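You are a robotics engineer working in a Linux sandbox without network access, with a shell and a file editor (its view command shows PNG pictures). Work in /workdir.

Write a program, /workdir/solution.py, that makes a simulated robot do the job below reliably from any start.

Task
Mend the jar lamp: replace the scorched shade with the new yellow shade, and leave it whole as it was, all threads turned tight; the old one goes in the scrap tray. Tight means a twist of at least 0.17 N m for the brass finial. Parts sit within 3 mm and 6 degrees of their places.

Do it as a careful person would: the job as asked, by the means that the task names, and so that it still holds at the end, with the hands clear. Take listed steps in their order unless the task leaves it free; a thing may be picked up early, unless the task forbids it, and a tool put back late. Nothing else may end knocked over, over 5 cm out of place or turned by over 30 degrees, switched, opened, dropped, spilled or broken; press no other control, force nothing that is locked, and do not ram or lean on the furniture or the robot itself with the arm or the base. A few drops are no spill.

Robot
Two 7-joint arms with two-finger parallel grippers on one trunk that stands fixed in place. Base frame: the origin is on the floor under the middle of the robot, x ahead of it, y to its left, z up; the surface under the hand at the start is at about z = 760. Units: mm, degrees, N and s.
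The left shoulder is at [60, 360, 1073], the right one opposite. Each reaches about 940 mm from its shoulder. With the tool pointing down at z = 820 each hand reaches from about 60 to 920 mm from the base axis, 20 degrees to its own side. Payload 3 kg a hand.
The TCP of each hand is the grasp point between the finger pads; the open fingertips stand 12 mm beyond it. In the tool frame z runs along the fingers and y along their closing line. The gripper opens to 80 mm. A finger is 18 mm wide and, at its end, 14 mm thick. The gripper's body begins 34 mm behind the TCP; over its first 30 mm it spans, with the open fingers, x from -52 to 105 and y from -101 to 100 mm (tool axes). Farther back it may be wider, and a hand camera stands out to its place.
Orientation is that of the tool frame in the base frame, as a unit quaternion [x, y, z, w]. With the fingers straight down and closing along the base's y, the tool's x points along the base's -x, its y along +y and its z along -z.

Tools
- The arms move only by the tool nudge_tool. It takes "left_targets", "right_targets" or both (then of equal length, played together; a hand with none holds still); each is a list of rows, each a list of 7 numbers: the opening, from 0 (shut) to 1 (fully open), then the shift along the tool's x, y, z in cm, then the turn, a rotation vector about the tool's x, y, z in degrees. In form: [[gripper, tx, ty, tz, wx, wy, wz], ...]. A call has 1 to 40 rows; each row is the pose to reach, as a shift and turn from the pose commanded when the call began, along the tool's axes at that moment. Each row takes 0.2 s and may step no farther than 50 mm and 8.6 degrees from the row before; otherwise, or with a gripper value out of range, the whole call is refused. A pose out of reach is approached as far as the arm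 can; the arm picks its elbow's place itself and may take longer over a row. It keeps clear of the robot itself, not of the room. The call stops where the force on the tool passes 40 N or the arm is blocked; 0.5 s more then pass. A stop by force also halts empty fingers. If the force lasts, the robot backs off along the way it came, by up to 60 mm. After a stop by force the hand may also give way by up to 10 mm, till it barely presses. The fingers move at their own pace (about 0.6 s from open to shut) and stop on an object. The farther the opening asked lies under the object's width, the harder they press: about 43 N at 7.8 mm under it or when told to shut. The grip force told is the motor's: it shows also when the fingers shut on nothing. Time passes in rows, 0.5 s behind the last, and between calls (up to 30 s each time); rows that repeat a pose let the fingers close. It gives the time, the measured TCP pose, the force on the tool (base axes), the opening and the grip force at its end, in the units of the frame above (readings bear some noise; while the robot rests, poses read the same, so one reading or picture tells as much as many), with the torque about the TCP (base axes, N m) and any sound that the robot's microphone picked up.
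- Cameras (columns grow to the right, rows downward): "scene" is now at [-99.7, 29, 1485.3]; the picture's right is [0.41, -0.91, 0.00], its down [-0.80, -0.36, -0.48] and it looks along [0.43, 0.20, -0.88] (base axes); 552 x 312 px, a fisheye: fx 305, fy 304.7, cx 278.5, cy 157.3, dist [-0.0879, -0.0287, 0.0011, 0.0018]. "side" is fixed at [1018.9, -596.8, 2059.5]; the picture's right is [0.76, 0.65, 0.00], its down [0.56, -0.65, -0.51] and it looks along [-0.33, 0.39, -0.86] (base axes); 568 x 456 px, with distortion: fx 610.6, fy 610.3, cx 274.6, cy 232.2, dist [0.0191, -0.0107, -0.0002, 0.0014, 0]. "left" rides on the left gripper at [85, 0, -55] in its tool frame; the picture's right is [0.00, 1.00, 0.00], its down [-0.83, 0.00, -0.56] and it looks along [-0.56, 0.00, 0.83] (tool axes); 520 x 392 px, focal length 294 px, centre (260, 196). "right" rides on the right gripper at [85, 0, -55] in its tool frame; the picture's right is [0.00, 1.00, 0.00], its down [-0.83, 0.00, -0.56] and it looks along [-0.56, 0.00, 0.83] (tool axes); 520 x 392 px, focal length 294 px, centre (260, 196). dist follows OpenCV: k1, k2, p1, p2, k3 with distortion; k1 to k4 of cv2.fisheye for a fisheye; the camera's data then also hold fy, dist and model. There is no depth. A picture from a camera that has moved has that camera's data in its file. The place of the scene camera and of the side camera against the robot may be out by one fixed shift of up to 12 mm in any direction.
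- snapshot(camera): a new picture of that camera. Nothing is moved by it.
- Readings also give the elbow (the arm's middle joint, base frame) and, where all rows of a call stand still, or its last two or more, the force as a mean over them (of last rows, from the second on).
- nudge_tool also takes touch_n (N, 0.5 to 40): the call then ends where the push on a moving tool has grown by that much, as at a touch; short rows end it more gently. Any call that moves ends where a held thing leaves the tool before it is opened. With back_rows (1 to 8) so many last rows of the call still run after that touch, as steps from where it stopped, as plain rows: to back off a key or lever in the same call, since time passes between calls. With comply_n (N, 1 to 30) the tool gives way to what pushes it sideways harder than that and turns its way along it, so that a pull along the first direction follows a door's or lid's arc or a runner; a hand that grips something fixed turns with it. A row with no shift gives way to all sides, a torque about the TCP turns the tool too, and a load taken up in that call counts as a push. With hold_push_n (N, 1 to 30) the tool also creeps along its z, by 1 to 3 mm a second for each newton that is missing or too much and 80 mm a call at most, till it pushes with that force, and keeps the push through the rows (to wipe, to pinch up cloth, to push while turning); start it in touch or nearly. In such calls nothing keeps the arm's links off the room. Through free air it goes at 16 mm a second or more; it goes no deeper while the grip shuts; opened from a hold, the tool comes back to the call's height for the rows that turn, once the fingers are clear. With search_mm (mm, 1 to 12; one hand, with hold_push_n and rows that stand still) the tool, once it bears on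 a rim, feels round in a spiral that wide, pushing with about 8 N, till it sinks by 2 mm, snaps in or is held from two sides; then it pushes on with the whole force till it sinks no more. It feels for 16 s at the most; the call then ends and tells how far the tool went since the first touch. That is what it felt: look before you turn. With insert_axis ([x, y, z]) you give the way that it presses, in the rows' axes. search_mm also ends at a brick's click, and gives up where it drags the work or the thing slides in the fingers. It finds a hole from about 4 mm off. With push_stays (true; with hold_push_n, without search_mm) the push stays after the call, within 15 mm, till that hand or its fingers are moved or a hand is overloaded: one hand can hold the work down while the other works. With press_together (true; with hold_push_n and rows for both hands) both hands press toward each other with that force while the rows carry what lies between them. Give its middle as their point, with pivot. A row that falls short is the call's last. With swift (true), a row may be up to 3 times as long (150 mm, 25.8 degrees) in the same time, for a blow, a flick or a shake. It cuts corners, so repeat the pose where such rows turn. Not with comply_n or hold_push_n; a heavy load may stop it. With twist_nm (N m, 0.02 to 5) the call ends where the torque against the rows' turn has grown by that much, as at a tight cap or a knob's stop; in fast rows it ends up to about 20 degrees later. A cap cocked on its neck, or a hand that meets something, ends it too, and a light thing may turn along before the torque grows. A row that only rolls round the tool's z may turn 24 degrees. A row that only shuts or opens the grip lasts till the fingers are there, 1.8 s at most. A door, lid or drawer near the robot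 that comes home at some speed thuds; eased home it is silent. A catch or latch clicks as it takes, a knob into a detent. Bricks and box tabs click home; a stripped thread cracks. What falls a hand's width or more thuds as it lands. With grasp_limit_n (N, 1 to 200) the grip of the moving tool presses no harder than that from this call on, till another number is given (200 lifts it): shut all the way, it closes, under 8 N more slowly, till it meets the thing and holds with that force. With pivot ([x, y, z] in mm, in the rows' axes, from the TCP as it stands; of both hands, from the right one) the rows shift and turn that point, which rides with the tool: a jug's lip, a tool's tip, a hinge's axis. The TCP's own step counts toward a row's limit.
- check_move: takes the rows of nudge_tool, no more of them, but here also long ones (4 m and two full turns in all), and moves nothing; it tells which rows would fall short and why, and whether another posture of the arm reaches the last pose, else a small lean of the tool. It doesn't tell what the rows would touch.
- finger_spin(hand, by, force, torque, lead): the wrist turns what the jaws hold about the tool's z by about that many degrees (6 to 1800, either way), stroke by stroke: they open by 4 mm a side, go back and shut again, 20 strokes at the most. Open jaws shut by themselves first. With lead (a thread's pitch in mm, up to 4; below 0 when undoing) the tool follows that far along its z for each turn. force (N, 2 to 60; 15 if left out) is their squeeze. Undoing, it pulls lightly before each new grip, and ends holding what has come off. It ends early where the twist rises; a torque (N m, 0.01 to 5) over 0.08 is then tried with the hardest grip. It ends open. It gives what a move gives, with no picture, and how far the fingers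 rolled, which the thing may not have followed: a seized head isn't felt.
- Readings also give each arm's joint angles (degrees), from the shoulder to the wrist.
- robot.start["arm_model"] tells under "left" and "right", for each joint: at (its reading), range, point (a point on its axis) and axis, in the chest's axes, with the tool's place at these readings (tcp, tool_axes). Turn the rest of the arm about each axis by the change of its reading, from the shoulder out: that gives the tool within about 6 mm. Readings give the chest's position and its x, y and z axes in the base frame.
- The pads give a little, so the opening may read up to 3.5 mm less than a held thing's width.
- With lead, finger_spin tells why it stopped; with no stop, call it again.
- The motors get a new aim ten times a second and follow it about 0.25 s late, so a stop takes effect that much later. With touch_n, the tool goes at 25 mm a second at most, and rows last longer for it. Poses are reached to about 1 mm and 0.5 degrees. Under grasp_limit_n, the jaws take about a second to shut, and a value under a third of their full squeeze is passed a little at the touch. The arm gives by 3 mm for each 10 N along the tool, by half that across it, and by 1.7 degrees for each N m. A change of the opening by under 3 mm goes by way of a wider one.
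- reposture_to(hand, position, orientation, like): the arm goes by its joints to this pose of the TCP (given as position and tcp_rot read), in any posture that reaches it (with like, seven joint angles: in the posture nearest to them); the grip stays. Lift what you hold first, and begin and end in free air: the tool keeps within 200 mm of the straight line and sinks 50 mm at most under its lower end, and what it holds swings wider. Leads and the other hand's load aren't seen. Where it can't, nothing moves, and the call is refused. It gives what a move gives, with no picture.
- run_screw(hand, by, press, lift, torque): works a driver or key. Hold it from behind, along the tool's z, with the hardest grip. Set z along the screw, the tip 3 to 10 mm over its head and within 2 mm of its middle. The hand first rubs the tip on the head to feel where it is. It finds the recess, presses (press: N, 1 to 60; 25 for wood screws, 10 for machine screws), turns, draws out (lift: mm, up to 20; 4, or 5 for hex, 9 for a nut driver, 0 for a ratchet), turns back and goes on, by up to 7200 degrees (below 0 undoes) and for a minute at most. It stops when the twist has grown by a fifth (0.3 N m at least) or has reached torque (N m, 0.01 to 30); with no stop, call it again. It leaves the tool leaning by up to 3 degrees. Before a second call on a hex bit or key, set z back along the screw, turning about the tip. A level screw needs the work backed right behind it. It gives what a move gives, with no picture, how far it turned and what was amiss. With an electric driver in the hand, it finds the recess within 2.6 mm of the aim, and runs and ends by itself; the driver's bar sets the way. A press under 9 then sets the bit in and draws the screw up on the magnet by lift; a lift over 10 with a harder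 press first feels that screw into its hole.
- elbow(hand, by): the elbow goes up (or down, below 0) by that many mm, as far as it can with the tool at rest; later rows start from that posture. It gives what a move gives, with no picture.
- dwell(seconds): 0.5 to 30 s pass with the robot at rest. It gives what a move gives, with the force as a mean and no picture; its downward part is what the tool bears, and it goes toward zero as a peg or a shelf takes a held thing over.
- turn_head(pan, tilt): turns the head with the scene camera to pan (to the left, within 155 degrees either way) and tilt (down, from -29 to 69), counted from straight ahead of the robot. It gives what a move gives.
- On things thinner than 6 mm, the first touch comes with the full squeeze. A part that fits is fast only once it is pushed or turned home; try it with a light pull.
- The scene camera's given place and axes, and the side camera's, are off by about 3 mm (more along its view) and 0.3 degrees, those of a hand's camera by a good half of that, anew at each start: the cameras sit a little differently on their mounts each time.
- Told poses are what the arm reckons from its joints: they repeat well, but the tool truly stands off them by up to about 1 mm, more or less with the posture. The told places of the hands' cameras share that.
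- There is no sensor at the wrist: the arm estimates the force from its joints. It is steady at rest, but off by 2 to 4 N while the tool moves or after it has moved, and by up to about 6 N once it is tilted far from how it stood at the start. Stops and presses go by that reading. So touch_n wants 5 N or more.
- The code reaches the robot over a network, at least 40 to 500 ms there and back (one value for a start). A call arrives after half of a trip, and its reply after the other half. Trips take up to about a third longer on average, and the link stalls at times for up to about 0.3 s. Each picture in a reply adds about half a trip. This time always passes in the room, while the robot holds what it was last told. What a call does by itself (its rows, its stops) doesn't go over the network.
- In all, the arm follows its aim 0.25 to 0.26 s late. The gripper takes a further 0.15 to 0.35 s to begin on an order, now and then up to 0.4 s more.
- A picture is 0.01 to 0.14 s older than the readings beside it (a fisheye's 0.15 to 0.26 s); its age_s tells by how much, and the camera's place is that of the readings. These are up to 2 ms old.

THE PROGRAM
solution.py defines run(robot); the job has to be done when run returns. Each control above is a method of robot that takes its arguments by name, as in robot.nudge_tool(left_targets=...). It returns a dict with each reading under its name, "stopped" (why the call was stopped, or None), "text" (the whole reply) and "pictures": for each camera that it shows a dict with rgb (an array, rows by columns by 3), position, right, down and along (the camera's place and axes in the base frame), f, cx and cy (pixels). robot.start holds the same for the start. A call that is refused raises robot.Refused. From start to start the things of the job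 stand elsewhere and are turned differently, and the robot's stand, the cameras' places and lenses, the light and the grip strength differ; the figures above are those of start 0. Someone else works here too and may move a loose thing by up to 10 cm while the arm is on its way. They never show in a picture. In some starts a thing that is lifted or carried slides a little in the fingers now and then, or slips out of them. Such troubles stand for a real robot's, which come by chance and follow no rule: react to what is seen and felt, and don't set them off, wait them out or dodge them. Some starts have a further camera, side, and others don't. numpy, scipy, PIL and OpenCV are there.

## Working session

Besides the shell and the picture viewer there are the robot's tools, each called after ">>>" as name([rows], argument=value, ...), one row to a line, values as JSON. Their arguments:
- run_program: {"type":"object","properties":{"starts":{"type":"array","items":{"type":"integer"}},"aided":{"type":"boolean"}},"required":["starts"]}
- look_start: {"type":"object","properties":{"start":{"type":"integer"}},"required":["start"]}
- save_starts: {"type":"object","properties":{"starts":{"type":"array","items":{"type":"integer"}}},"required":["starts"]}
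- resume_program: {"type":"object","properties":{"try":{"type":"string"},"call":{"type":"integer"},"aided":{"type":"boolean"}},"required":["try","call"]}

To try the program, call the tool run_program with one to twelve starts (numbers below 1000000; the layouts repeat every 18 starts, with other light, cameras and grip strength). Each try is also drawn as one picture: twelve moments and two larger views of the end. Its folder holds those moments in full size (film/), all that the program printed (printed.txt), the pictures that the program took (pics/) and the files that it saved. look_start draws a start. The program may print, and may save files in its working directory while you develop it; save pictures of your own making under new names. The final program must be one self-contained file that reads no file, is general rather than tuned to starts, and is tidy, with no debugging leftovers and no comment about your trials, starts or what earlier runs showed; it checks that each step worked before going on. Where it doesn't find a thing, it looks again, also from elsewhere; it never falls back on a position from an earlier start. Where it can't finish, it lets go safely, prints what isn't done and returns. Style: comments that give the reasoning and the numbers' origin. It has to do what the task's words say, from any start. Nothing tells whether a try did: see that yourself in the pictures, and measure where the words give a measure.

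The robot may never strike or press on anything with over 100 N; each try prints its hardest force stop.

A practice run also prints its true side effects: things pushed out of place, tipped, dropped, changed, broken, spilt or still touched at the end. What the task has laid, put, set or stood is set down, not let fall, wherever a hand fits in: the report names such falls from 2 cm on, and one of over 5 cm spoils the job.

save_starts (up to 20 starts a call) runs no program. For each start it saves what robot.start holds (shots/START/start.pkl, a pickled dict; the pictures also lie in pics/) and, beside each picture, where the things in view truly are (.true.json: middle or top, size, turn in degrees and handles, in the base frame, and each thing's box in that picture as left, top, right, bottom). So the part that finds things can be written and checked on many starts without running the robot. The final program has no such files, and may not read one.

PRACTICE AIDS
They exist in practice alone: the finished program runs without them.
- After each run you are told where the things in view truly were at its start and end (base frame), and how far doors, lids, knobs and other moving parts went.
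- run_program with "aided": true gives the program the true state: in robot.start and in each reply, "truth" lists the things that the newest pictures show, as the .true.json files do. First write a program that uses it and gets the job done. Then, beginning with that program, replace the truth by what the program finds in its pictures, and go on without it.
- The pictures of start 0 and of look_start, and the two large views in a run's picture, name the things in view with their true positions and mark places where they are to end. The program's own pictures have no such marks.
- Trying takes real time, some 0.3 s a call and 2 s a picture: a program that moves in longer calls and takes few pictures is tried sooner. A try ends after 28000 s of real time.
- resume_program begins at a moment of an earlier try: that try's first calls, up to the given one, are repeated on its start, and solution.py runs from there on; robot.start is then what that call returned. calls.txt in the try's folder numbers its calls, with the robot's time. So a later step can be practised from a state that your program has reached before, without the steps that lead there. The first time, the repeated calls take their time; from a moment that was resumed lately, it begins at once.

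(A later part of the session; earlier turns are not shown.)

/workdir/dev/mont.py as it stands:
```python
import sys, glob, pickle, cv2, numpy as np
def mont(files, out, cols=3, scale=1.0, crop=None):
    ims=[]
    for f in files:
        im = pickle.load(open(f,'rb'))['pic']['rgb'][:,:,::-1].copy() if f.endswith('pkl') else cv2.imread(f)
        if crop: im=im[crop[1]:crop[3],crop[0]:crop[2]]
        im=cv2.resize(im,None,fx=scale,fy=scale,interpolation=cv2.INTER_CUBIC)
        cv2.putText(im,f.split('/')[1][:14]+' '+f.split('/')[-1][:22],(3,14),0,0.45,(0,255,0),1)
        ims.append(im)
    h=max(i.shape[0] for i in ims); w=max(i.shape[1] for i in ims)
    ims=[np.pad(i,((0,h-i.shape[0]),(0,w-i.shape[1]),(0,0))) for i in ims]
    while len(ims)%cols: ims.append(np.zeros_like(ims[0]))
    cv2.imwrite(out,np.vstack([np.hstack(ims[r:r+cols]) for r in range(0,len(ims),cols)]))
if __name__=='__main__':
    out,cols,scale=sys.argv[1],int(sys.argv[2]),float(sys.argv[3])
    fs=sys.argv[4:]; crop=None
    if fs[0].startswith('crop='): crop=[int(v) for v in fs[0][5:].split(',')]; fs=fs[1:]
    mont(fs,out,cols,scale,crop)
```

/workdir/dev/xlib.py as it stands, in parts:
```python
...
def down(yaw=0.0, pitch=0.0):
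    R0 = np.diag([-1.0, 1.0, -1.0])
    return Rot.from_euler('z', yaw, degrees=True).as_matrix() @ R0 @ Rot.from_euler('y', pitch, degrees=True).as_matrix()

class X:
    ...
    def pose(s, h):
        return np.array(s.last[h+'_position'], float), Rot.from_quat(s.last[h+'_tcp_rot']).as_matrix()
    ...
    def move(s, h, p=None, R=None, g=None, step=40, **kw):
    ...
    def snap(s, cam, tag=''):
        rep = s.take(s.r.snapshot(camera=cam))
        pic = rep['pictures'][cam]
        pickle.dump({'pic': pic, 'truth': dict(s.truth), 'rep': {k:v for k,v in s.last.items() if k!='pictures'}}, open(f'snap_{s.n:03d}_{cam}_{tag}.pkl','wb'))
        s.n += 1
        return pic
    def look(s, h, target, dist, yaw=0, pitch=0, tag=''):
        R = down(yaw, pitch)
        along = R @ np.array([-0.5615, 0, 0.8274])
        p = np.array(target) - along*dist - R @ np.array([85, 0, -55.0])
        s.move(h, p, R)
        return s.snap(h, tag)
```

View /workdir/v/a.png

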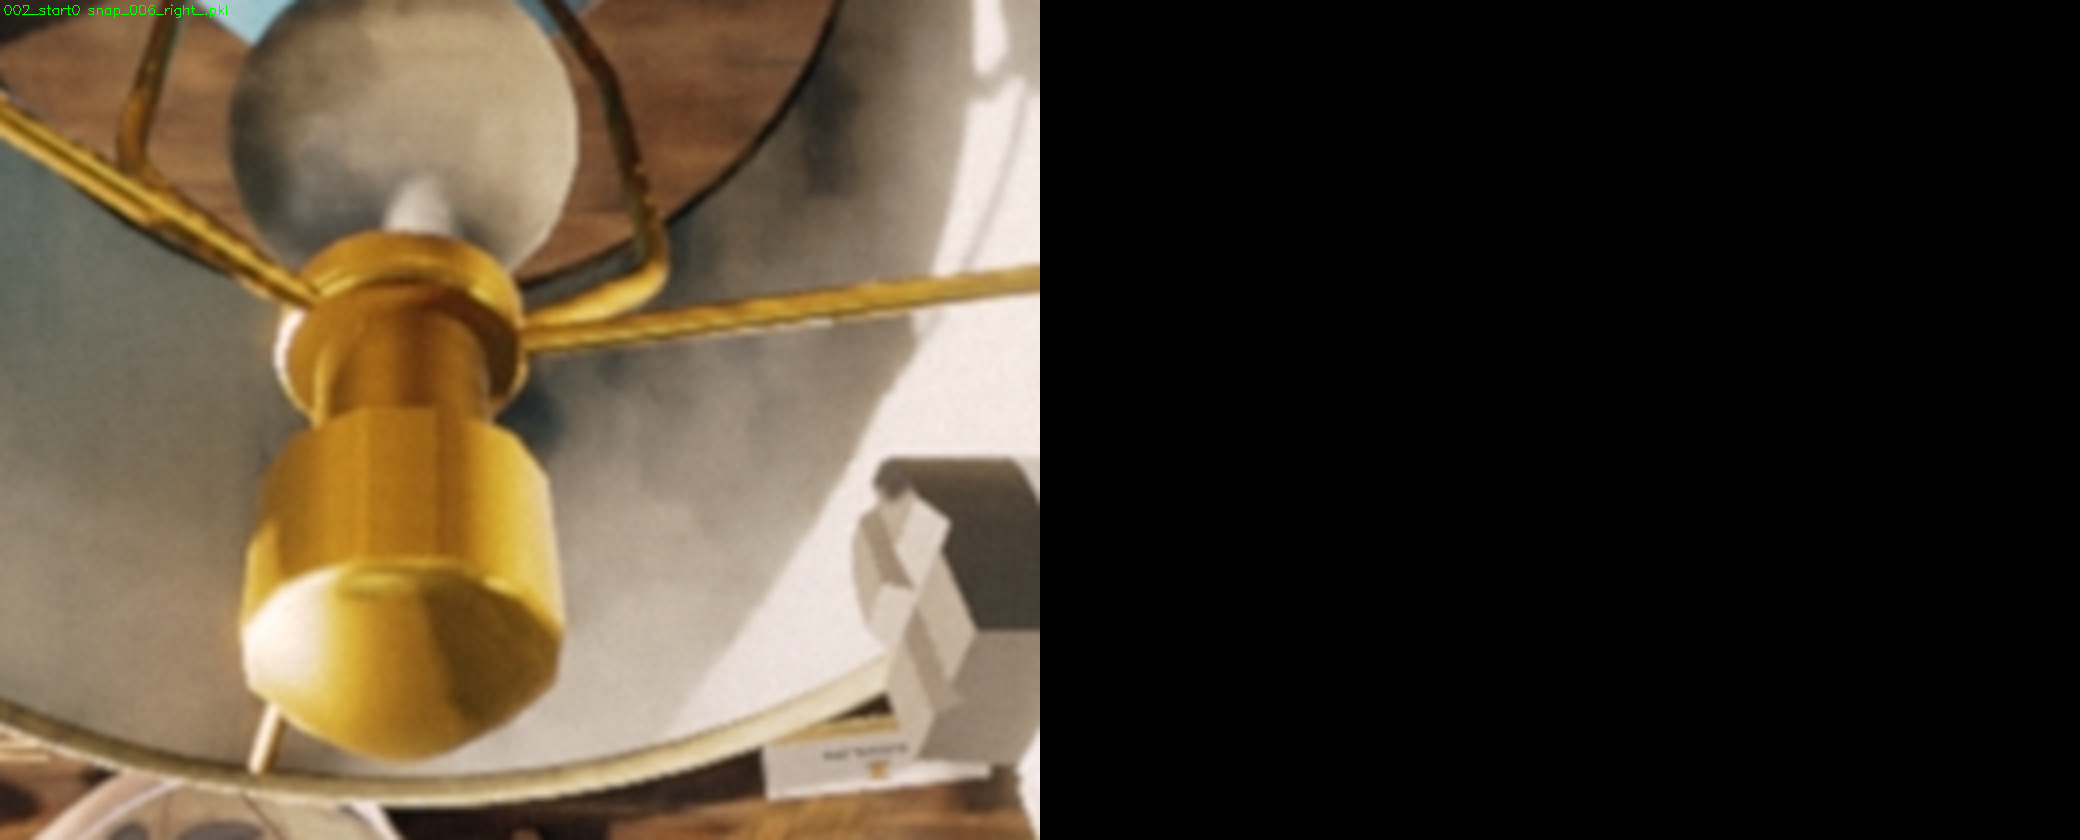

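View /workdir/v/b.png

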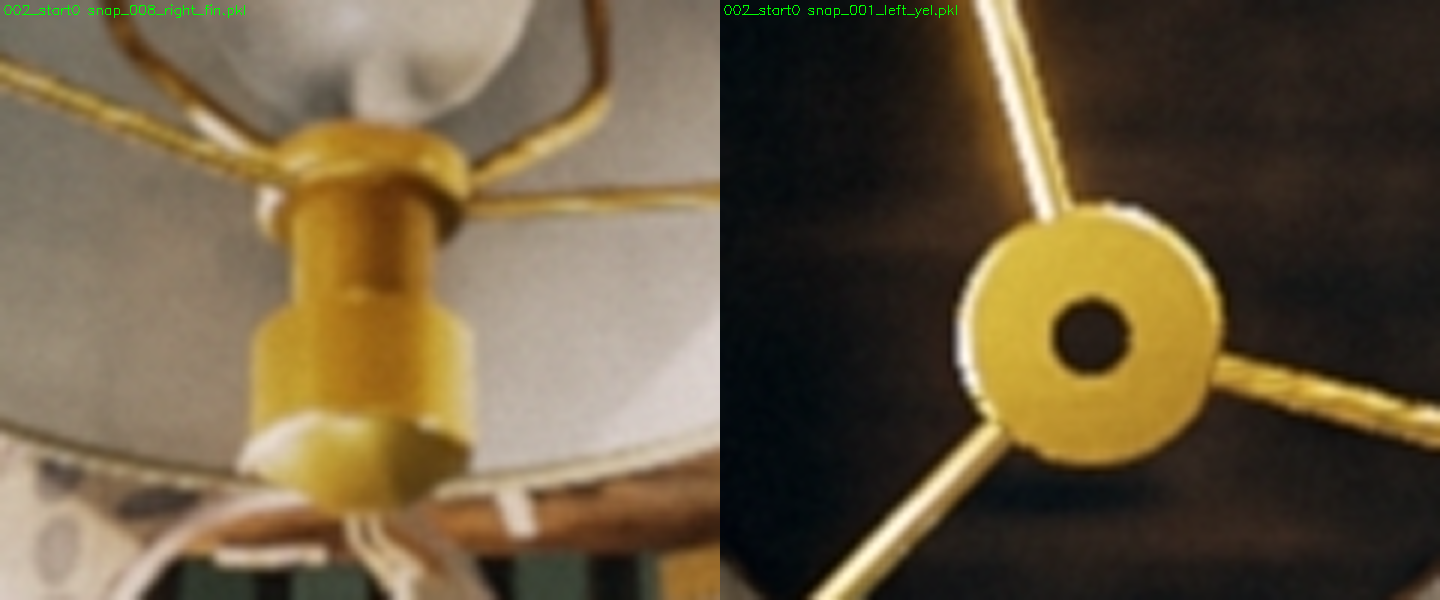

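>>> run_program(starts=[0], aided=true)

```text
start 0: the program ran to its end; ended at 209 s after 15 calls; force stops 0; side effects: rp finial is still touched; picture: runs/003_start0/film.png
truly, at the start (base frame, mm): blue jar lamp middle [601.0, -41.0, 849.0], turned -105.0 degrees; yellow shade middle [648.0, 373.0, 805.0], turned -134.0 degrees; brass finial middle [601.0, -41.0, 944.0], turned -105.0 degrees; scorched shade middle [601.0, -41.0, 890.0], turned -105.0 degrees; scrap tray top [611.0, -317.0, 764.0], turned -84.0 degrees; scrap tray middle [611.0, -317.0, 780.0], turned -84.0 degrees
truly, at the end (base frame, mm): blue jar lamp middle [601.0, -41.0, 849.0], turned -105.0 degrees; yellow shade middle [648.0, 373.0, 805.0], turned -134.0 degrees; brass finial middle [601.0, -40.0, 955.0], turned 149.0 degrees; scorched shade middle [601.0, -41.0, 890.0], turned -105.0 degrees; scrap tray top [611.0, -317.0, 764.0], turned -84.0 degrees; clothes peg middle [819.0, -175.0, 765.0], turned 78.0 degrees; peg lever middle [826.0, -173.0, 765.0], turned to -0.0 degrees (shut 0.0, open 15.0); scrap tray middle [611.0, -317.0, 780.0], turned -84.0 degrees; clothes peg middle [957.0, -39.0, 910.0], turned 16.0 degrees; peg lever middle [962.0, -44.0, 907.0], turned to 7.3 degrees (shut 0.0, open 15.0); peg lever middle [898.0, -128.0, 765.0], turned to -0.0 degrees (shut 0.0, open 15.0); clothes peg middle [898.0, -121.0, 765.0], turned -31.0 degrees; clothes peg middle [953.0, -28.0, 846.0], turned 19.0 degrees; peg lever middle [958.0, -34.0, 847.0], turned to 7.3 degrees (shut 0.0, open 15.0); clothes peg middle [884.0, -205.0, 765.0], turned 1.0 degrees; clothes peg middle [890.0, -211.0, 774.0], turned 22.0 degrees
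truly, parts that move: peg lever turns from 0 (shut) to 15 (open) degrees: -0 at the start, -0 to -0 on the way, -0 at the end; peg lever turns from 0 (shut) to 15 (open) degrees: 7.3 at the start, 7.3 to 7.3 on the way, 7.3 at the end; peg lever turns from 0 (shut) to 15 (open) degrees: 7.3 at the start, 7.3 to 7.3 on the way, 7.3 at the end; peg lever turns from 0 (shut) to 15 (open) degrees: -0 at the start, -0 to -0 on the way, -0 at the end
 shade', [648.0, 373.0, 805.0], -134.0, 0), ('brass finial', [601.0, -41.0, 948.0], -105.0, 0), ('scorched shade', [601.0, -41.0, 890.0], -105.0, 0), ('scrap tray', [611.0, -317.0, 780.0], -84.0, 0), ('clothes peg', [890.0, -211.0, 774.0], 22.0, 0)]
time: 189.3
left_position: [479.8, 400.3, 1099.7]
left_tcp_rot: [0.0, 1.0, 0.0, 0.0]
left_force: [0.9, 0.5, 1.3]
left_mean force: [0.66, 0.63, 1.12]
left_torque: [-0.25, 0.09, 0.0]
left_gripper_width: 80.0
left_grip_force: 0.0
left_joint angles: [0.5, -23.3, -5.4, 138.4, -2.4, 64.8, -3.5]
left_elbow: [9.8, 368.0, 1396.0]
right_position: [601.3, -40.5, 958.0]
right_tcp_rot: [1.0, 0.0, 0.003, 0.007]
right_force: [1.2, -1.9, 1.1]
right_mean force: [1.34, -1.91, 1.04]
right_torque: [0.01, 0.05, -0.1]
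right_gripper_width: 38.0
right_grip_force: 0.0
right_joint angles: [-1.8, 25.0, 35.8, 107.2, -18.9, 53.7, -137.1]
right_elbow: [256.0, -318.0, 1331.1]
chest position: [-0.0, -0.0, 1072.8]
chest axes: [[1.0, 0.0, 0.0], [0.0, 1.0, 0.0], [0.0, 0.0, 1.0]]
head pan, tilt: [24.3, 61.5]
fingers rolled: -720.0
strokes: 5
[('blue jar lamp', [601.0, -41.0, 849.0], -105.0, 0), ('yellow shade', [648.0, 373.0, 805.0], -134.0, 0), ('brass finial', [601.0, -41.0, 950.0], -102.0, 0), ('scorched shade', [601.0, -41.0, 890.0], -105.0, 0), ('scrap tray', [611.0, -317.0, 780.0], -84.0, 0), ('clothes peg', [890.0, -211.0, 774.0], 22.0, 0)]
time: 208.7
left_position: [479.8, 400.3, 1099.7]
left_tcp_rot: [0.0, 1.0, 0.0, 0.0]
left_force: [0.0, -0.1, 0.7]
left_torque: [0.01, -0.02, 0.27]
left_gripper_width: 80.0
left_grip_force: 0.0
left_joint angles: [0.5, -23.3, -5.4, 138.4, -2.4, 64.8, -3.5]
left_elbow: [9.8, 368.0, 1396.0]
right_position: [600.7, -41.3, 963.8]
right_tcp_rot: [0.818, 0.576, -0.004, 0.009]
right_force: [-1.6, -0.7, 1.1]
right_torque: [0.07, -0.16, -0.1]
right_gripper_width: 24.0
right_grip_force: 27.9
right_joint angles: [-11.5, 28.5, 47.4, 106.3, -26.2, 56.8, -202.9]
right_elbow: [267.9, -341.0, 1324.0]
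chest position: [-0.0, -0.0, 1072.8]
chest axes: [[1.0, 0.0, 0.0], [0.0, 1.0, 0.0], [0.0, 0.0, 1.0]]
head pan, tilt: [24.3, 61.5]
fingers rolled: -250.0
strokes: 2
stopped: it has come off its thread and is still held
[('blue jar lamp', [601.0, -41.0, 849.0], -105.0, 0), ('yellow shade', [648.0, 373.0, 805.0], -134.0, 0), ('brass finial', [601.0, -40.0, 955.0], 149.0, 2), ('scorched shade', [601.0, -41.0, 890.0], -105.0, 0), ('scrap tray', [611.0, -317.0, 780.0], -84.0, 0), ('clothes peg', [890.0, -211.0, 774.0], 22.0, 0)]
```

```bash
cd /workdir; grep -v "^left_\|^chest\|^head" runs/003_start0/printed.txt | cut -c1-260 | head -70; cat runs/003_start0/calls.txt; python3 dev/mont.py v/a.png 3 1.2 runs/003_start0/snap*.pkl
```

```text
move left [ 480  400 1100] err [-0.2 -0.2 -0.3] 0.0 F [0.4, -1.2, 0.2] T [-0.01, 0.16, 0.09] w 80.0 0.0 stop None t 1.8 [] j [0.5, -23.3, -5.4, 138.5, -2.3, 64.8, -3.5]
move right [ 601.  -41. 1024.] err [0.1 0.2 0. ] 0.0 F [-1.3, -2.4, 1.2] T [0.24, -0.22, 0.05] w 48.0 0.0 stop None t 4.1 [] j [15.2, 16.8, 16.8, 104.1, -5.6, 59.9, 34.2]
move right [601. -41. 951.] err [ 0.2  0.3 -1.3] 0.11 F [-1.2, -1.4, 1.7] T [0.01, -0.03, -0.02] w 48.0 0.0 stop None t 5.3 [] j [15.9, 22.0, 15.9, 108.2, -7.6, 50.9, 35.4]
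move right [601.2 -40.7 949.7] err [-0.1  0.   0.5] 0.11 F [-1.6, -0.8, 1.8] T [0.07, -0.06, 0.0] w 24.2 16.5 stop None t 7.8 [] j [15.9, 22.0, 15.9, 108.2, -7.6, 50.9, 35.5]
move right [601.1 -40.7 950.2] err [0. 0. 0.] 0.0 F [-1.5, -0.9, 1.8] T [0.07, -0.05, 0.01] w 24.2 16.7 stop None t 8.8 [] j [15.9, 22.0, 15.9, 108.2, -7.6, 50.9, 35.5]
time: 62.6
right_position: [600.8, -40.6, 952.3]
right_tcp_rot: [1.0, 0.0, -0.001, 0.0]
right_force: [-1.2, -1.1, 1.3]
right_mean force: [-1.14, -1.14, 1.34]
right_torque: [-0.06, -0.2, -0.05]
right_gripper_width: 38.0
right_grip_force: 0.1
right_joint angles: [-5.3, 26.6, 39.5, 107.4, -20.7, 53.4, -136.2]
right_elbow: [261.9, -326.0, 1327.1]
fingers rolled: -720.0
strokes: 5
[('blue jar lamp', [601.0, -41.0, 849.0], -105.0, 0), ('yellow shade', [648.0, 373.0, 805.0], -134.0, 0), ('brass finial', [601.0, -41.0, 946.0], -105.0, 0), ('scorched shade', [601.0, -41.0, 890.0], -105.0, 0), ('scrap tray', [611.0, -317.0, 780.0], -84.0, 0)
time: 126.7
right_position: [601.2, -40.5, 954.6]
right_tcp_rot: [1.0, -0.003, 0.001, 0.007]
right_force: [-0.4, -2.3, 1.8]
right_mean force: [-0.52, -2.35, 1.87]
right_torque: [0.04, -0.04, -0.03]
right_gripper_width: 38.0
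right_grip_force: 0.0
right_joint angles: [-2.7, 25.7, 36.8, 107.1, -19.7, 53.9, -136.4]
right_elbow: [259.1, -320.0, 1329.1]
fingers rolled: -720.0
strokes: 5
[('blue jar lamp', [601.0, -41.0, 849.0], -105.0, 0), ('yellow shade', [648.0, 373.0, 805.0], -134.0, 0), ('brass finial', [601.0, -41.0, 948.0], -105.0, 0), ('scorched shade', [601.0, -41.0, 890.0], -105.0, 0), ('scrap tray', [611.0, -317.0, 780.0], -84.0, 0)
time: 189.3
right_position: [601.3, -40.5, 958.0]
right_tcp_rot: [1.0, 0.0, 0.003, 0.007]
right_force: [1.2, -1.9, 1.1]
right_mean force: [1.34, -1.91, 1.04]
right_torque: [0.01, 0.05, -0.1]
right_gripper_width: 38.0
right_grip_force: 0.0
right_joint angles: [-1.8, 25.0, 35.8, 107.2, -18.9, 53.7, -137.1]
right_elbow: [256.0, -318.0, 1331.1]
fingers rolled: -720.0
strokes: 5
[('blue jar lamp', [601.0, -41.0, 849.0], -105.0, 0), ('yellow shade', [648.0, 373.0, 805.0], -134.0, 0), ('brass finial', [601.0, -41.0, 950.0], -102.0, 0), ('scorched shade', [601.0, -41.0, 890.0], -105.0, 0), ('scrap tray', [611.0, -317.0, 780.0], -84.0, 0)
time: 208.7
right_position: [600.7, -41.3, 963.8]
right_tcp_rot: [0.818, 0.576, -0.004, 0.009]
right_force: [-1.6, -0.7, 1.1]
right_torque: [0.07, -0.16, -0.1]
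right_gripper_width: 24.0
right_grip_force: 27.9
right_joint angles: [-11.5, 28.5, 47.4, 106.3, -26.2, 56.8, -202.9]
right_elbow: [267.9, -341.0, 1324.0]
fingers rolled: -250.0
strokes: 2
stopped: it has come off its thread and is still held
[('blue jar lamp', [601.0, -41.0, 849.0], -105.0, 0), ('yellow shade', [648.0, 373.0, 805.0], -134.0, 0), ('brass finial', [601.0, -40.0, 955.0], 149.0, 2), ('scorched shade', [601.0, -41.0, 890.0], -105.0, 0), ('scrap tray', [611.0, -317.0, 780.0], -84.0, 0),
1 1.8 s nudge_tool
2 4.1 s nudge_tool
3 5.3 s nudge_tool
4 5.4 s snapshot
5 7.8 s nudge_tool
6 8.8 s nudge_tool
7 8.9 s snapshot
8 62.6 s finger_spin
9 62.7 s snapshot
10 126.7 s finger_spin
11 126.8 s snapshot
12 189.3 s finger_spin
13 189.4 s snapshot
14 208.7 s finger_spin
15 208.7 s snapshot
```

View /workdir/v/a.png

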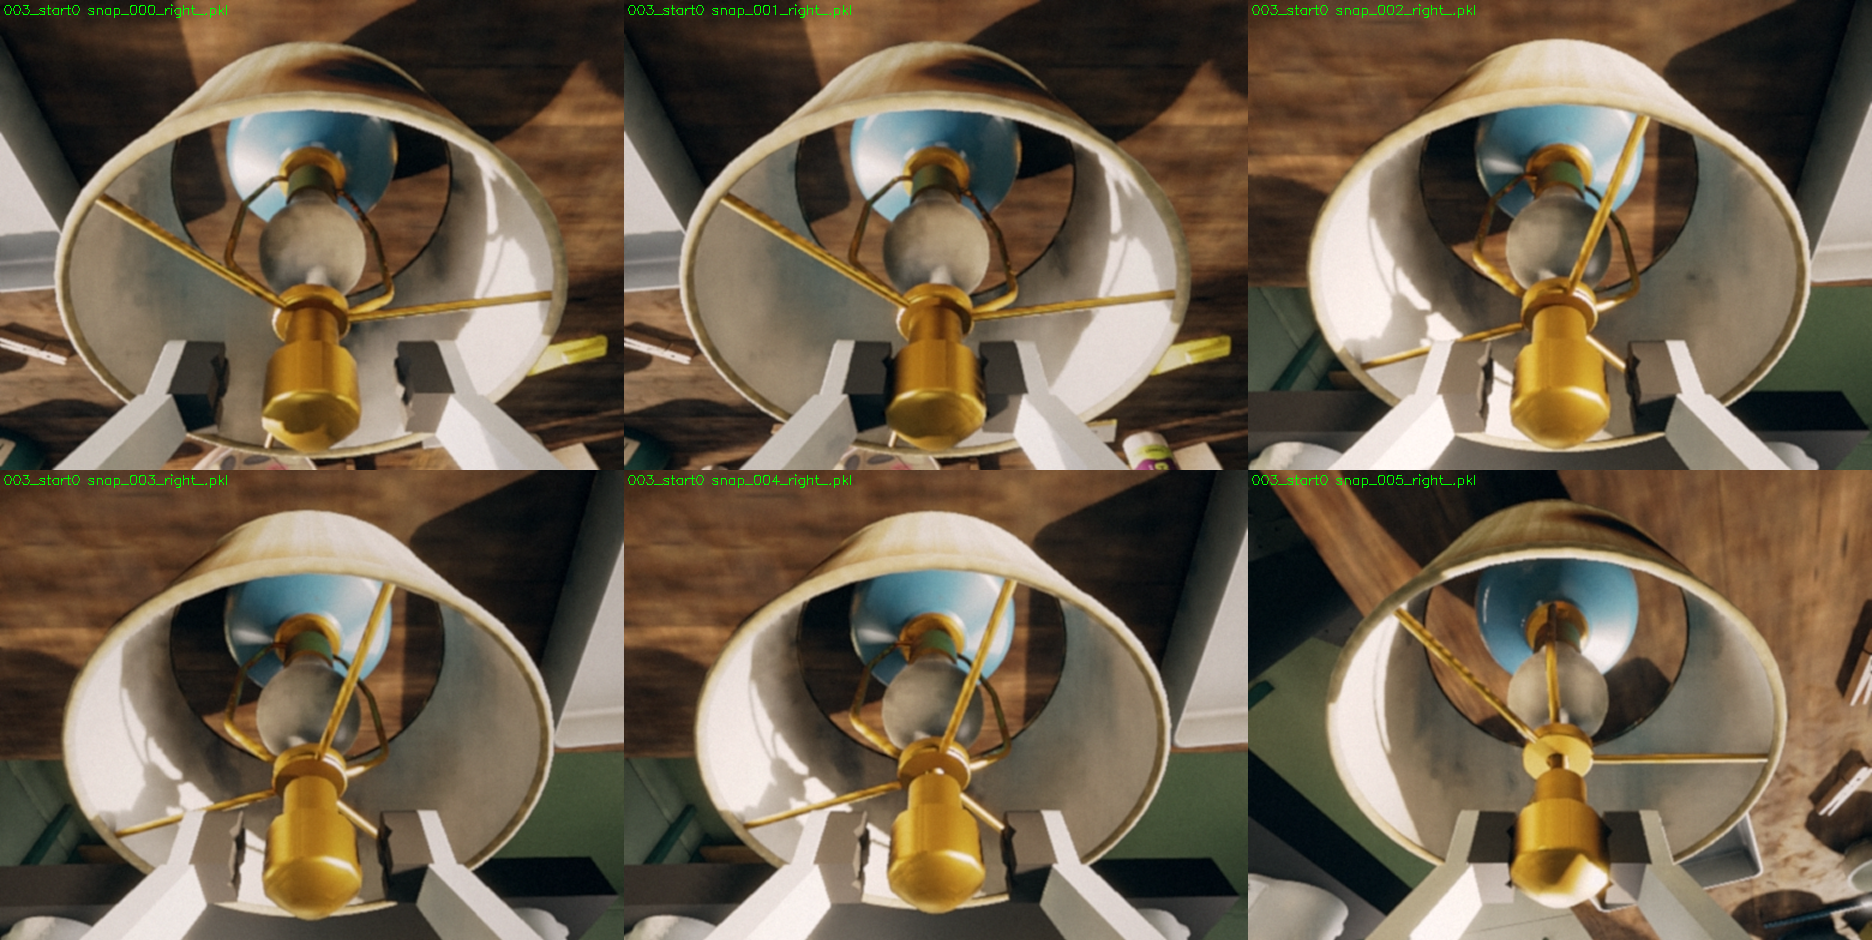

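```bash
cd /workdir; cat >> dev/xlib.py <<'EOF'
    def tr(s, *names):
        print('   TRUTH', [(t['name'],t['centre'],t['yaw'],t['tilt']) for t in s.truth.values() if 'tilt' in t and any(n in t['name'] for n in names)])
    def yawto(s, h, p, yaw, cur):
        p0, _ = s.pose(h)
        n = int(np.ceil(abs(yaw-cur)/120)) or 1
        for k in range(1, n+1):
            s.move(h, p0+(np.array(p)-p0)*k/n, down(cur+(yaw-cur)*k/n))
EOF
cat > dev/e3.py <<'EOF'
def run(robot):
    x = X(robot); x.grip['right']=0.0
    L = np.array([601,-41,0.])
    p,R = x.pose('right')
    x.move('right', p+[0,0,40]); x.snap('right'); x.tr('fin')
    x.yawto('right', [500,-130,1000], 0, -250+360*0 if False else 250)
    x.snap('right'); x.tr('fin')
    x.move('right', [500,-130,800]); x.snap('right'); x.tr('fin')
    x.move('right', [500,-130,775], touch_n=5); x.snap('right'); x.tr('fin')
    x.move('right', g=0.55); x.move('right'); x.snap('right'); x.tr('fin')
    x.move('right', [500,-130,830]); x.snap('right'); x.tr('fin')
    x.move('right', [500,-130,1000])
    x.look('right', L+[0,0,930], 150, 0, 0); 
    a = np.radians(-15); u = np.array([np.cos(a), np.sin(a), 0])
    x.move('right', L+u*45+[0,0,990], down(-15), g=0.3); x.snap('right')
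    x.move('right', L+u*45+[0,0,930]); x.snap('right')
    x.move('right', g=0.0, grasp_limit_n=30); x.move('right'); x.snap('right'); x.tr('sco','lamp')
    x.move('right', L+u*45+[0,0,950], step=5); x.snap('right'); x.tr('sco','lamp')
    x.move('right', L+u*45+[0,0,1060]); x.snap('right'); x.tr('sco','lamp')
    x.move('right', np.array([611,-317,1060])+u*45); x.snap('right'); x.tr('sco','lamp')
    x.move('right', np.array([611,-317,860])+u*45); x.snap('right'); x.tr('sco','lamp')
    x.move('right', np.array([611,-317,845])+u*45, touch_n=5); x.snap('right'); x.tr('sco','lamp')
    x.move('right', g=0.3); x.move('right'); x.snap('right'); x.tr('sco')
    x.move('right', np.array([611,-317,1000])+u*45); x.snap('right'); x.tr('sco','lamp')
    x.look('left', L+[0,0,930], 150, 0, 0); 
    x.look('left', L+[0,0,930], 120, 0, 25); 
    x.look('left', L+[0,0,930], 120, 0, -25); 
EOF
cat dev/xlib.py dev/e3.py > solution.py; python3 -c "
from scipy.spatial.transform import Rotation as R
import numpy as np
M=R.from_quat([0.818, 0.576, -0.004, 0.009]).as_matrix(); print(np.degrees(np.arctan2(-M[1,0],-M[0,0])))"
```

```text
-109.70181325804954
```

>>> resume_program(try="003_start0", call=14, aided=true)

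```text
start 0: the program ran to its end; ended at 258 s after 46 calls; force stops 0; side effects: none; picture: runs/004_start0/film.png
truly, at the start (base frame, mm): blue jar lamp middle [601.0, -41.0, 849.0], turned -105.0 degrees; yellow shade middle [648.0, 373.0, 805.0], turned -134.0 degrees; brass finial middle [601.0, -41.0, 944.0], turned -105.0 degrees; scorched shade middle [601.0, -41.0, 890.0], turned -105.0 degrees; scrap tray top [611.0, -317.0, 764.0], turned -84.0 degrees; scrap tray middle [611.0, -317.0, 780.0], turned -84.0 degrees
truly, at the end (base frame, mm): blue jar lamp middle [601.0, -41.0, 849.0], turned -105.0 degrees; yellow shade middle [648.0, 373.0, 805.0], turned -134.0 degrees; brass finial middle [500.0, -129.0, 777.0], turned -102.0 degrees; scorched shade middle [611.0, -317.0, 809.0], turned -105.0 degrees; scrap tray top [611.0, -317.0, 764.0], turned -84.0 degrees; scrap tray middle [611.0, -317.0, 780.0], turned -84.0 degrees; clothes peg middle [814.0, -330.0, 765.0], turned 60.0 degrees; peg lever middle [821.0, -330.0, 765.0], turned to -0.0 degrees (shut 0.0, open 15.0); clothes peg middle [819.0, -175.0, 765.0], turned 78.0 degrees; peg lever middle [826.0, -173.0, 765.0], turned to -0.0 degrees (shut 0.0, open 15.0); glue dish middle [860.0, -470.0, 777.0], turned -90.0 degrees; peg lever middle [896.0, -216.0, 774.0], turned to -0.0 degrees (shut 0.0, open 15.0); clothes peg middle [890.0, -211.0, 774.0], turned 22.0 degrees; peg lever middle [888.0, -211.0, 765.0], turned to -0.0 degrees (shut 0.0, open 15.0); clothes peg middle [884.0, -205.0, 765.0], turned 1.0 degrees; peg lever middle [915.0, -239.0, 765.0], turned to -0.0 degrees (shut 0.0, open 15.0)
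truly, parts that move: peg lever turns from 0 (shut) to 15 (open) degrees: -0 at the start, -0 to -0 on the way, -0 at the end; peg lever turns from 0 (shut) to 15 (open) degrees: 7.3 at the start, 7.3 to 7.3 on the way, 7.3 at the end; peg lever turns from 0 (shut) to 15 (open) degrees: 7.3 at the start, 7.3 to 7.3 on the way, 7.3 at the end; peg lever turns from 0 (shut) to 15 (open) degrees: -0 at the start, -0 to -0 on the way, -0 at the end; peg lever turns from 0 (shut) to 15 (open) degrees: -0 at the start, -0 to -0 on the way, -0 at the end; peg lever turns from 0 (shut) to 15 (open) degrees: -0 at the start, -0 to -0 on the way, -0 at the end; peg lever turns from 0 (shut) to 15 (open) degrees: -0 at the start, -0 to -0 on the way, -0 at the end; peg lever turns from 0 (shut) to 15 (open) degrees: -0 at the start, -0 to -0 on the way, -0 at the end
19, -0.13, -0.06] w 3.0 25.4 stop None t 240.5 [] j [2.7, 22.8, 29.6, 92.5, -11.5, 67.9, 49.6]
   TRUTH [('blue jar lamp', [601.0, -41.0, 849.0], -105.0, 0), ('scorched shade', [601.0, -41.0, 1020.0], -105.0, 0)]
move right [ 654.5 -328.6 1060. ] err [ 1.3 -0.7 -0.1] 0.11 F [-0.1, -2.5, 0.4] T [0.18, 0.03, 0.1] w 3.0 25.8 stop None t 242.7 [] j [-16.1, 9.5, 20.0, 108.7, -3.4, 62.6, 20.2]
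   TRUTH [('blue jar lamp', [601.0, -41.0, 849.0], -105.0, 0), ('scorched shade', [612.0, -318.0, 1020.0], -105.0, 0)]
move right [ 654.5 -328.6  860. ] err [-0.5  0.6 -0.1] 0.11 F [0.4, -1.2, 1.5] T [0.05, -0.07, 0.03] w 3.0 25.6 stop None t 244.7 [] j [-15.4, 26.7, 18.7, 117.3, -13.0, 38.2, 26.6]
   TRUTH [('blue jar lamp', [601.0, -41.0, 849.0], -105.0, 0), ('scorched shade', [610.0, -316.0, 820.0], -105.0, 0)]
move right [ 654.5 -328.6  845. ] err [ 0.6 -0.4  3.9] 0.11 F [-0.2, -0.2, 1.4] T [0.07, -0.01, 0.07] w 3.0 25.4 stop stopped in row 2 (right hand): the force on the tool changed by as much as was asked; the commanded pose now lies on the row's line, as far along as the tool got t 246.2 [] j [-15.0, 28.1, 18.1, 116.9, -13.6, 37.1, 26.9]
   TRUTH [('blue jar lamp', [601.0, -41.0, 849.0], -105.0, 0), ('scorched shade', [611.0, -317.0, 809.0], -105.0, 0)]
move right [ 655.1 -329.   848.9] err [0. 0. 0.] 0.0 F [-0.5, 0.0, 1.1] T [-0.02, -0.08, 0.06] w 24.0 0.1 stop None t 247.6 [] j [-15.0, 28.1, 18.1, 116.9, -13.6, 37.1, 26.9]
move right [ 655.1 -329.   848.9] err [0. 0. 0.] 0.0 F [-0.5, -0.1, 1.0] T [-0.02, -0.05, 0.05] w 24.0 0.1 stop None t 248.6 [] j [-15.0, 28.1, 18.1, 117.0, -13.6, 37.1, 26.9]
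   TRUTH [('scorched shade', [611.0, -317.0, 809.0], -105.0, 0)]
move right [ 654.5 -328.6 1000. ] err [-0.4  0.3  0.1] 0.0 F [-1.0, -1.0, 1.9] T [0.12, -0.1, 0.01] w 24.0 0.1 stop None t 250.3 [] j [-17.2, 13.1, 21.2, 113.4, -5.4, 54.6, 21.6]
   TRUTH [('blue jar lamp', [601.0, -41.0, 849.0], -105.0, 0), ('scorched shade', [611.0, -317.0, 809.0], -105.0, 0)]
move left [601.8 -41.  999.1] err [-0.1 -0.1 -0.2] 0.0 F [0.2, 0.4, -0.1] T [-0.01, -0.01, 0.08] w 80.0 0.0 stop None t 253.7 [] j [23.1, 26.4, 15.9, 93.7, -8.0, 61.0, 41.3]
move left [635.7 -41.  962.7] err [ 0.1  0.5 -0.5] 0.12 F [0.1, -0.3, 2.4] T [-0.06, 0.09, 0.3] w 80.0 0.1 stop None t 255.4 [] j [22.1, 53.3, 17.1, 52.8, 0.3, 96.0, 35.0]
move left [598.3 -41.  977.6] err [-0.2 -0.4  0.6] 0.23 F [-1.0, 1.4, -0.8] T [-0.2, -0.2, 0.04] w 80.0 0.1 stop None t 257.6 [] j [33.3, 19.7, 5.1, 112.2, -32.5, 32.0, 63.2]
```

```bash
cd /workdir; cut -c1-150 runs/004_start0/printed.txt | head -36; python3 dev/mont.py v/a.png 4 0.9 $(ls runs/004_start0/snap*.pkl | head -20)
```

```text
move right [ 600.7  -41.3 1003.8] err [0.2 0.1 0.1] 0.0 F [-0.6, -1.3, 0.7] T [0.09, -0.12, 0.03] w 24.0 22.5 stop None t 209.8 [] j [-13.0, 25.4, 49.
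   TRUTH [('brass finial', [601.0, -40.0, 996.0], 149.0, 2)]
move right [ 567.3  -70.8 1002.6] err [0.  0.3 0.3] 0.38 F [0.4, -1.2, 0.9] T [0.11, 0.06, 0.04] w 24.0 21.6 stop None t 212.9 [] j [-8.4, 13.1, 39.9,
move right [ 533.6 -100.4 1001.3] err [-0.4 -0.4  0.1] 0.41 F [0.5, -1.8, 1.4] T [0.18, 0.05, -0.11] w 24.0 22.0 stop None t 215.9 [] j [-4.0, 4.0, 33
move right [ 500. -130. 1000.] err [ 0.   0.1 -0.6] 0.34 F [2.4, -2.4, 2.8] T [0.06, 0.24, 0.0] w 24.0 22.4 stop None t 218.9 [] j [-3.7, -4.1, 31.2, 
   TRUTH [('brass finial', [499.0, -130.0, 991.0], -102.0, 1)]
move right [ 500 -130  800] err [0.1 0.9 0.5] 0.11 F [0.2, -2.3, 1.3] T [0.14, -0.03, 0.01] w 24.0 22.2 stop None t 220.7 [] j [1.5, 24.0, 22.9, 136.3
   TRUTH [('brass finial', [499.0, -129.0, 792.0], -102.0, 1)]
move right [ 500 -130  775] err [ 0.5  0.4 10.9] 0.0 F [-1.1, -1.9, 1.2] T [0.06, -0.1, 0.04] w 24.0 21.6 stop stopped in row 1 (right hand): the forc
   TRUTH [('brass finial', [500.0, -130.0, 778.0], -102.0, 0)]
move right [ 500.5 -129.6  785.9] err [0.1 0.  0. ] 0.46 F [-1.0, -2.4, 1.5] T [0.09, -0.07, 0.06] w 44.0 0.0 stop None t 224.2 [] j [3.1, 26.2, 20.9,
move right [ 500.6 -129.6  785.9] err [-0.1  0.   0. ] 0.0 F [-0.9, -2.2, 1.5] T [0.1, -0.08, 0.04] w 44.0 0.0 stop None t 225.2 [] j [3.1, 26.2, 20.9
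   TRUTH [('brass finial', [500.0, -129.0, 777.0], -102.0, 0)]
move right [ 500 -130  830] err [-0.6  0.  -0.1] 0.0 F [-0.8, -1.1, 1.2] T [-0.05, -0.07, -0.09] w 44.0 0.0 stop None t 226.5 [] j [-0.8, 19.3, 26.0, 
   TRUTH [('brass finial', [500.0, -129.0, 777.0], -102.0, 0)]
move right [ 500 -130 1000] err [-0.1 -0.5  0.2] 0.0 F [-0.2, -2.5, 1.7] T [0.09, -0.01, 0.06] w 44.0 0.0 stop None t 228.3 [] j [-5.4, -4.4, 32.8, 13
move right [601.8 -41.  999.1] err [-0.4  0.4 -0.6] 0.34 F [-1.9, -2.8, 0.8] T [0.13, -0.25, -0.04] w 44.0 0.0 stop None t 229.9 [] j [1.4, 20.6, 32.2
move right [644.5 -52.6 990. ] err [ 0.4 -0.3  0.6] 0.42 F [0.2, -2.8, 2.0] T [0.2, -0.04, -0.09] w 24.0 0.0 stop None t 231.3 [] j [3.5, 26.4, 27.9, 
move right [644.5 -52.6 930. ] err [-0.3 -0.2 -0.4] 0.17 F [1.5, -0.1, 0.7] T [-0.05, 0.12, 0.09] w 24.0 0.0 stop None t 232.6 [] j [3.4, 31.2, 27.7, 
move right [644.2 -52.8 929.6] err [0.1 0.  0.3] 0.0 F [1.4, 0.0, 1.3] T [-0.06, 0.18, -0.01] w 3.0 25.8 stop None t 236.0 [] j [3.4, 31.2, 27.7, 100.
move right [644.3 -52.8 929.9] err [0. 0. 0.] 0.0 F [1.3, 0.0, 1.2] T [-0.08, 0.19, -0.01] w 3.0 25.7 stop None t 237.0 [] j [3.4, 31.2, 27.7, 100.3, 
   TRUTH [('blue jar lamp', [601.0, -41.0, 849.0], -105.0, 0), ('scorched shade', [601.0, -41.0, 890.0], -105.0, 0)]
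move right [644.5 -52.6 950. ] err [0.  0.7 0.1] 0.11 F [2.1, -0.9, 2.6] T [-0.1, 0.12, -0.05] w 3.0 25.8 stop None t 239.0 [] j [3.2, 29.5, 28.1, 99.
   TRUTH [('blue jar lamp', [601.0, -41.0, 849.0], -105.0, 0), ('scorched shade', [601.0, -40.0, 910.0], -105.0, 0)]
move right [ 644.5  -52.6 1060. ] err [-0.1 -0.1 -0.2] 0.11 F [-0.6, -2.5, 1.3] T [0.19, -0.13, -0.06] w 3.0 25.4 stop None t 240.5 [] j [2.7, 22.8, 2
   TRUTH [('blue jar lamp', [601.0, -41.0, 849.0], -105.0, 0), ('scorched shade', [601.0, -41.0, 1020.0], -105.0, 0)]
move right [ 654.5 -328.6 1060. ] err [ 1.3 -0.7 -0.1] 0.11 F [-0.1, -2.5, 0.4] T [0.18, 0.03, 0.1] w 3.0 25.8 stop None t 242.7 [] j [-16.1, 9.5, 20.
   TRUTH [('blue jar lamp', [601.0, -41.0, 849.0], -105.0, 0), ('scorched shade', [612.0, -318.0, 1020.0], -105.0, 0)]
move right [ 654.5 -328.6  860. ] err [-0.5  0.6 -0.1] 0.11 F [0.4, -1.2, 1.5] T [0.05, -0.07, 0.03] w 3.0 25.6 stop None t 244.7 [] j [-15.4, 26.7, 1
   TRUTH [('blue jar lamp', [601.0, -41.0, 849.0], -105.0, 0), ('scorched shade', [610.0, -316.0, 820.0], -105.0, 0)]
move right [ 654.5 -328.6  845. ] err [ 0.6 -0.4  3.9] 0.11 F [-0.2, -0.2, 1.4] T [0.07, -0.01, 0.07] w 3.0 25.4 stop stopped in row 2 (right hand): t
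   TRUTH [('blue jar lamp', [601.0, -41.0, 849.0], -105.0, 0), ('scorched shade', [611.0, -317.0, 809.0], -105.0, 0)]
move right [ 655.1 -329.   848.9] err [0. 0. 0.] 0.0 F [-0.5, 0.0, 1.1] T [-0.02, -0.08, 0.06] w 24.0 0.1 stop None t 247.6 [] j [-15.0, 28.1, 18.1, 1
move right [ 655.1 -329.   848.9] err [0. 0. 0.] 0.0 F [-0.5, -0.1, 1.0] T [-0.02, -0.05, 0.05] w 24.0 0.1 stop None t 248.6 [] j [-15.0, 28.1, 18.1, 
   TRUTH [('scorched shade', [611.0, -317.0, 809.0], -105.0, 0)]
move right [ 654.5 -328.6 1000. ] err [-0.4  0.3  0.1] 0.0 F [-1.0, -1.0, 1.9] T [0.12, -0.1, 0.01] w 24.0 0.1 stop None t 250.3 [] j [-17.2, 13.1, 21
```

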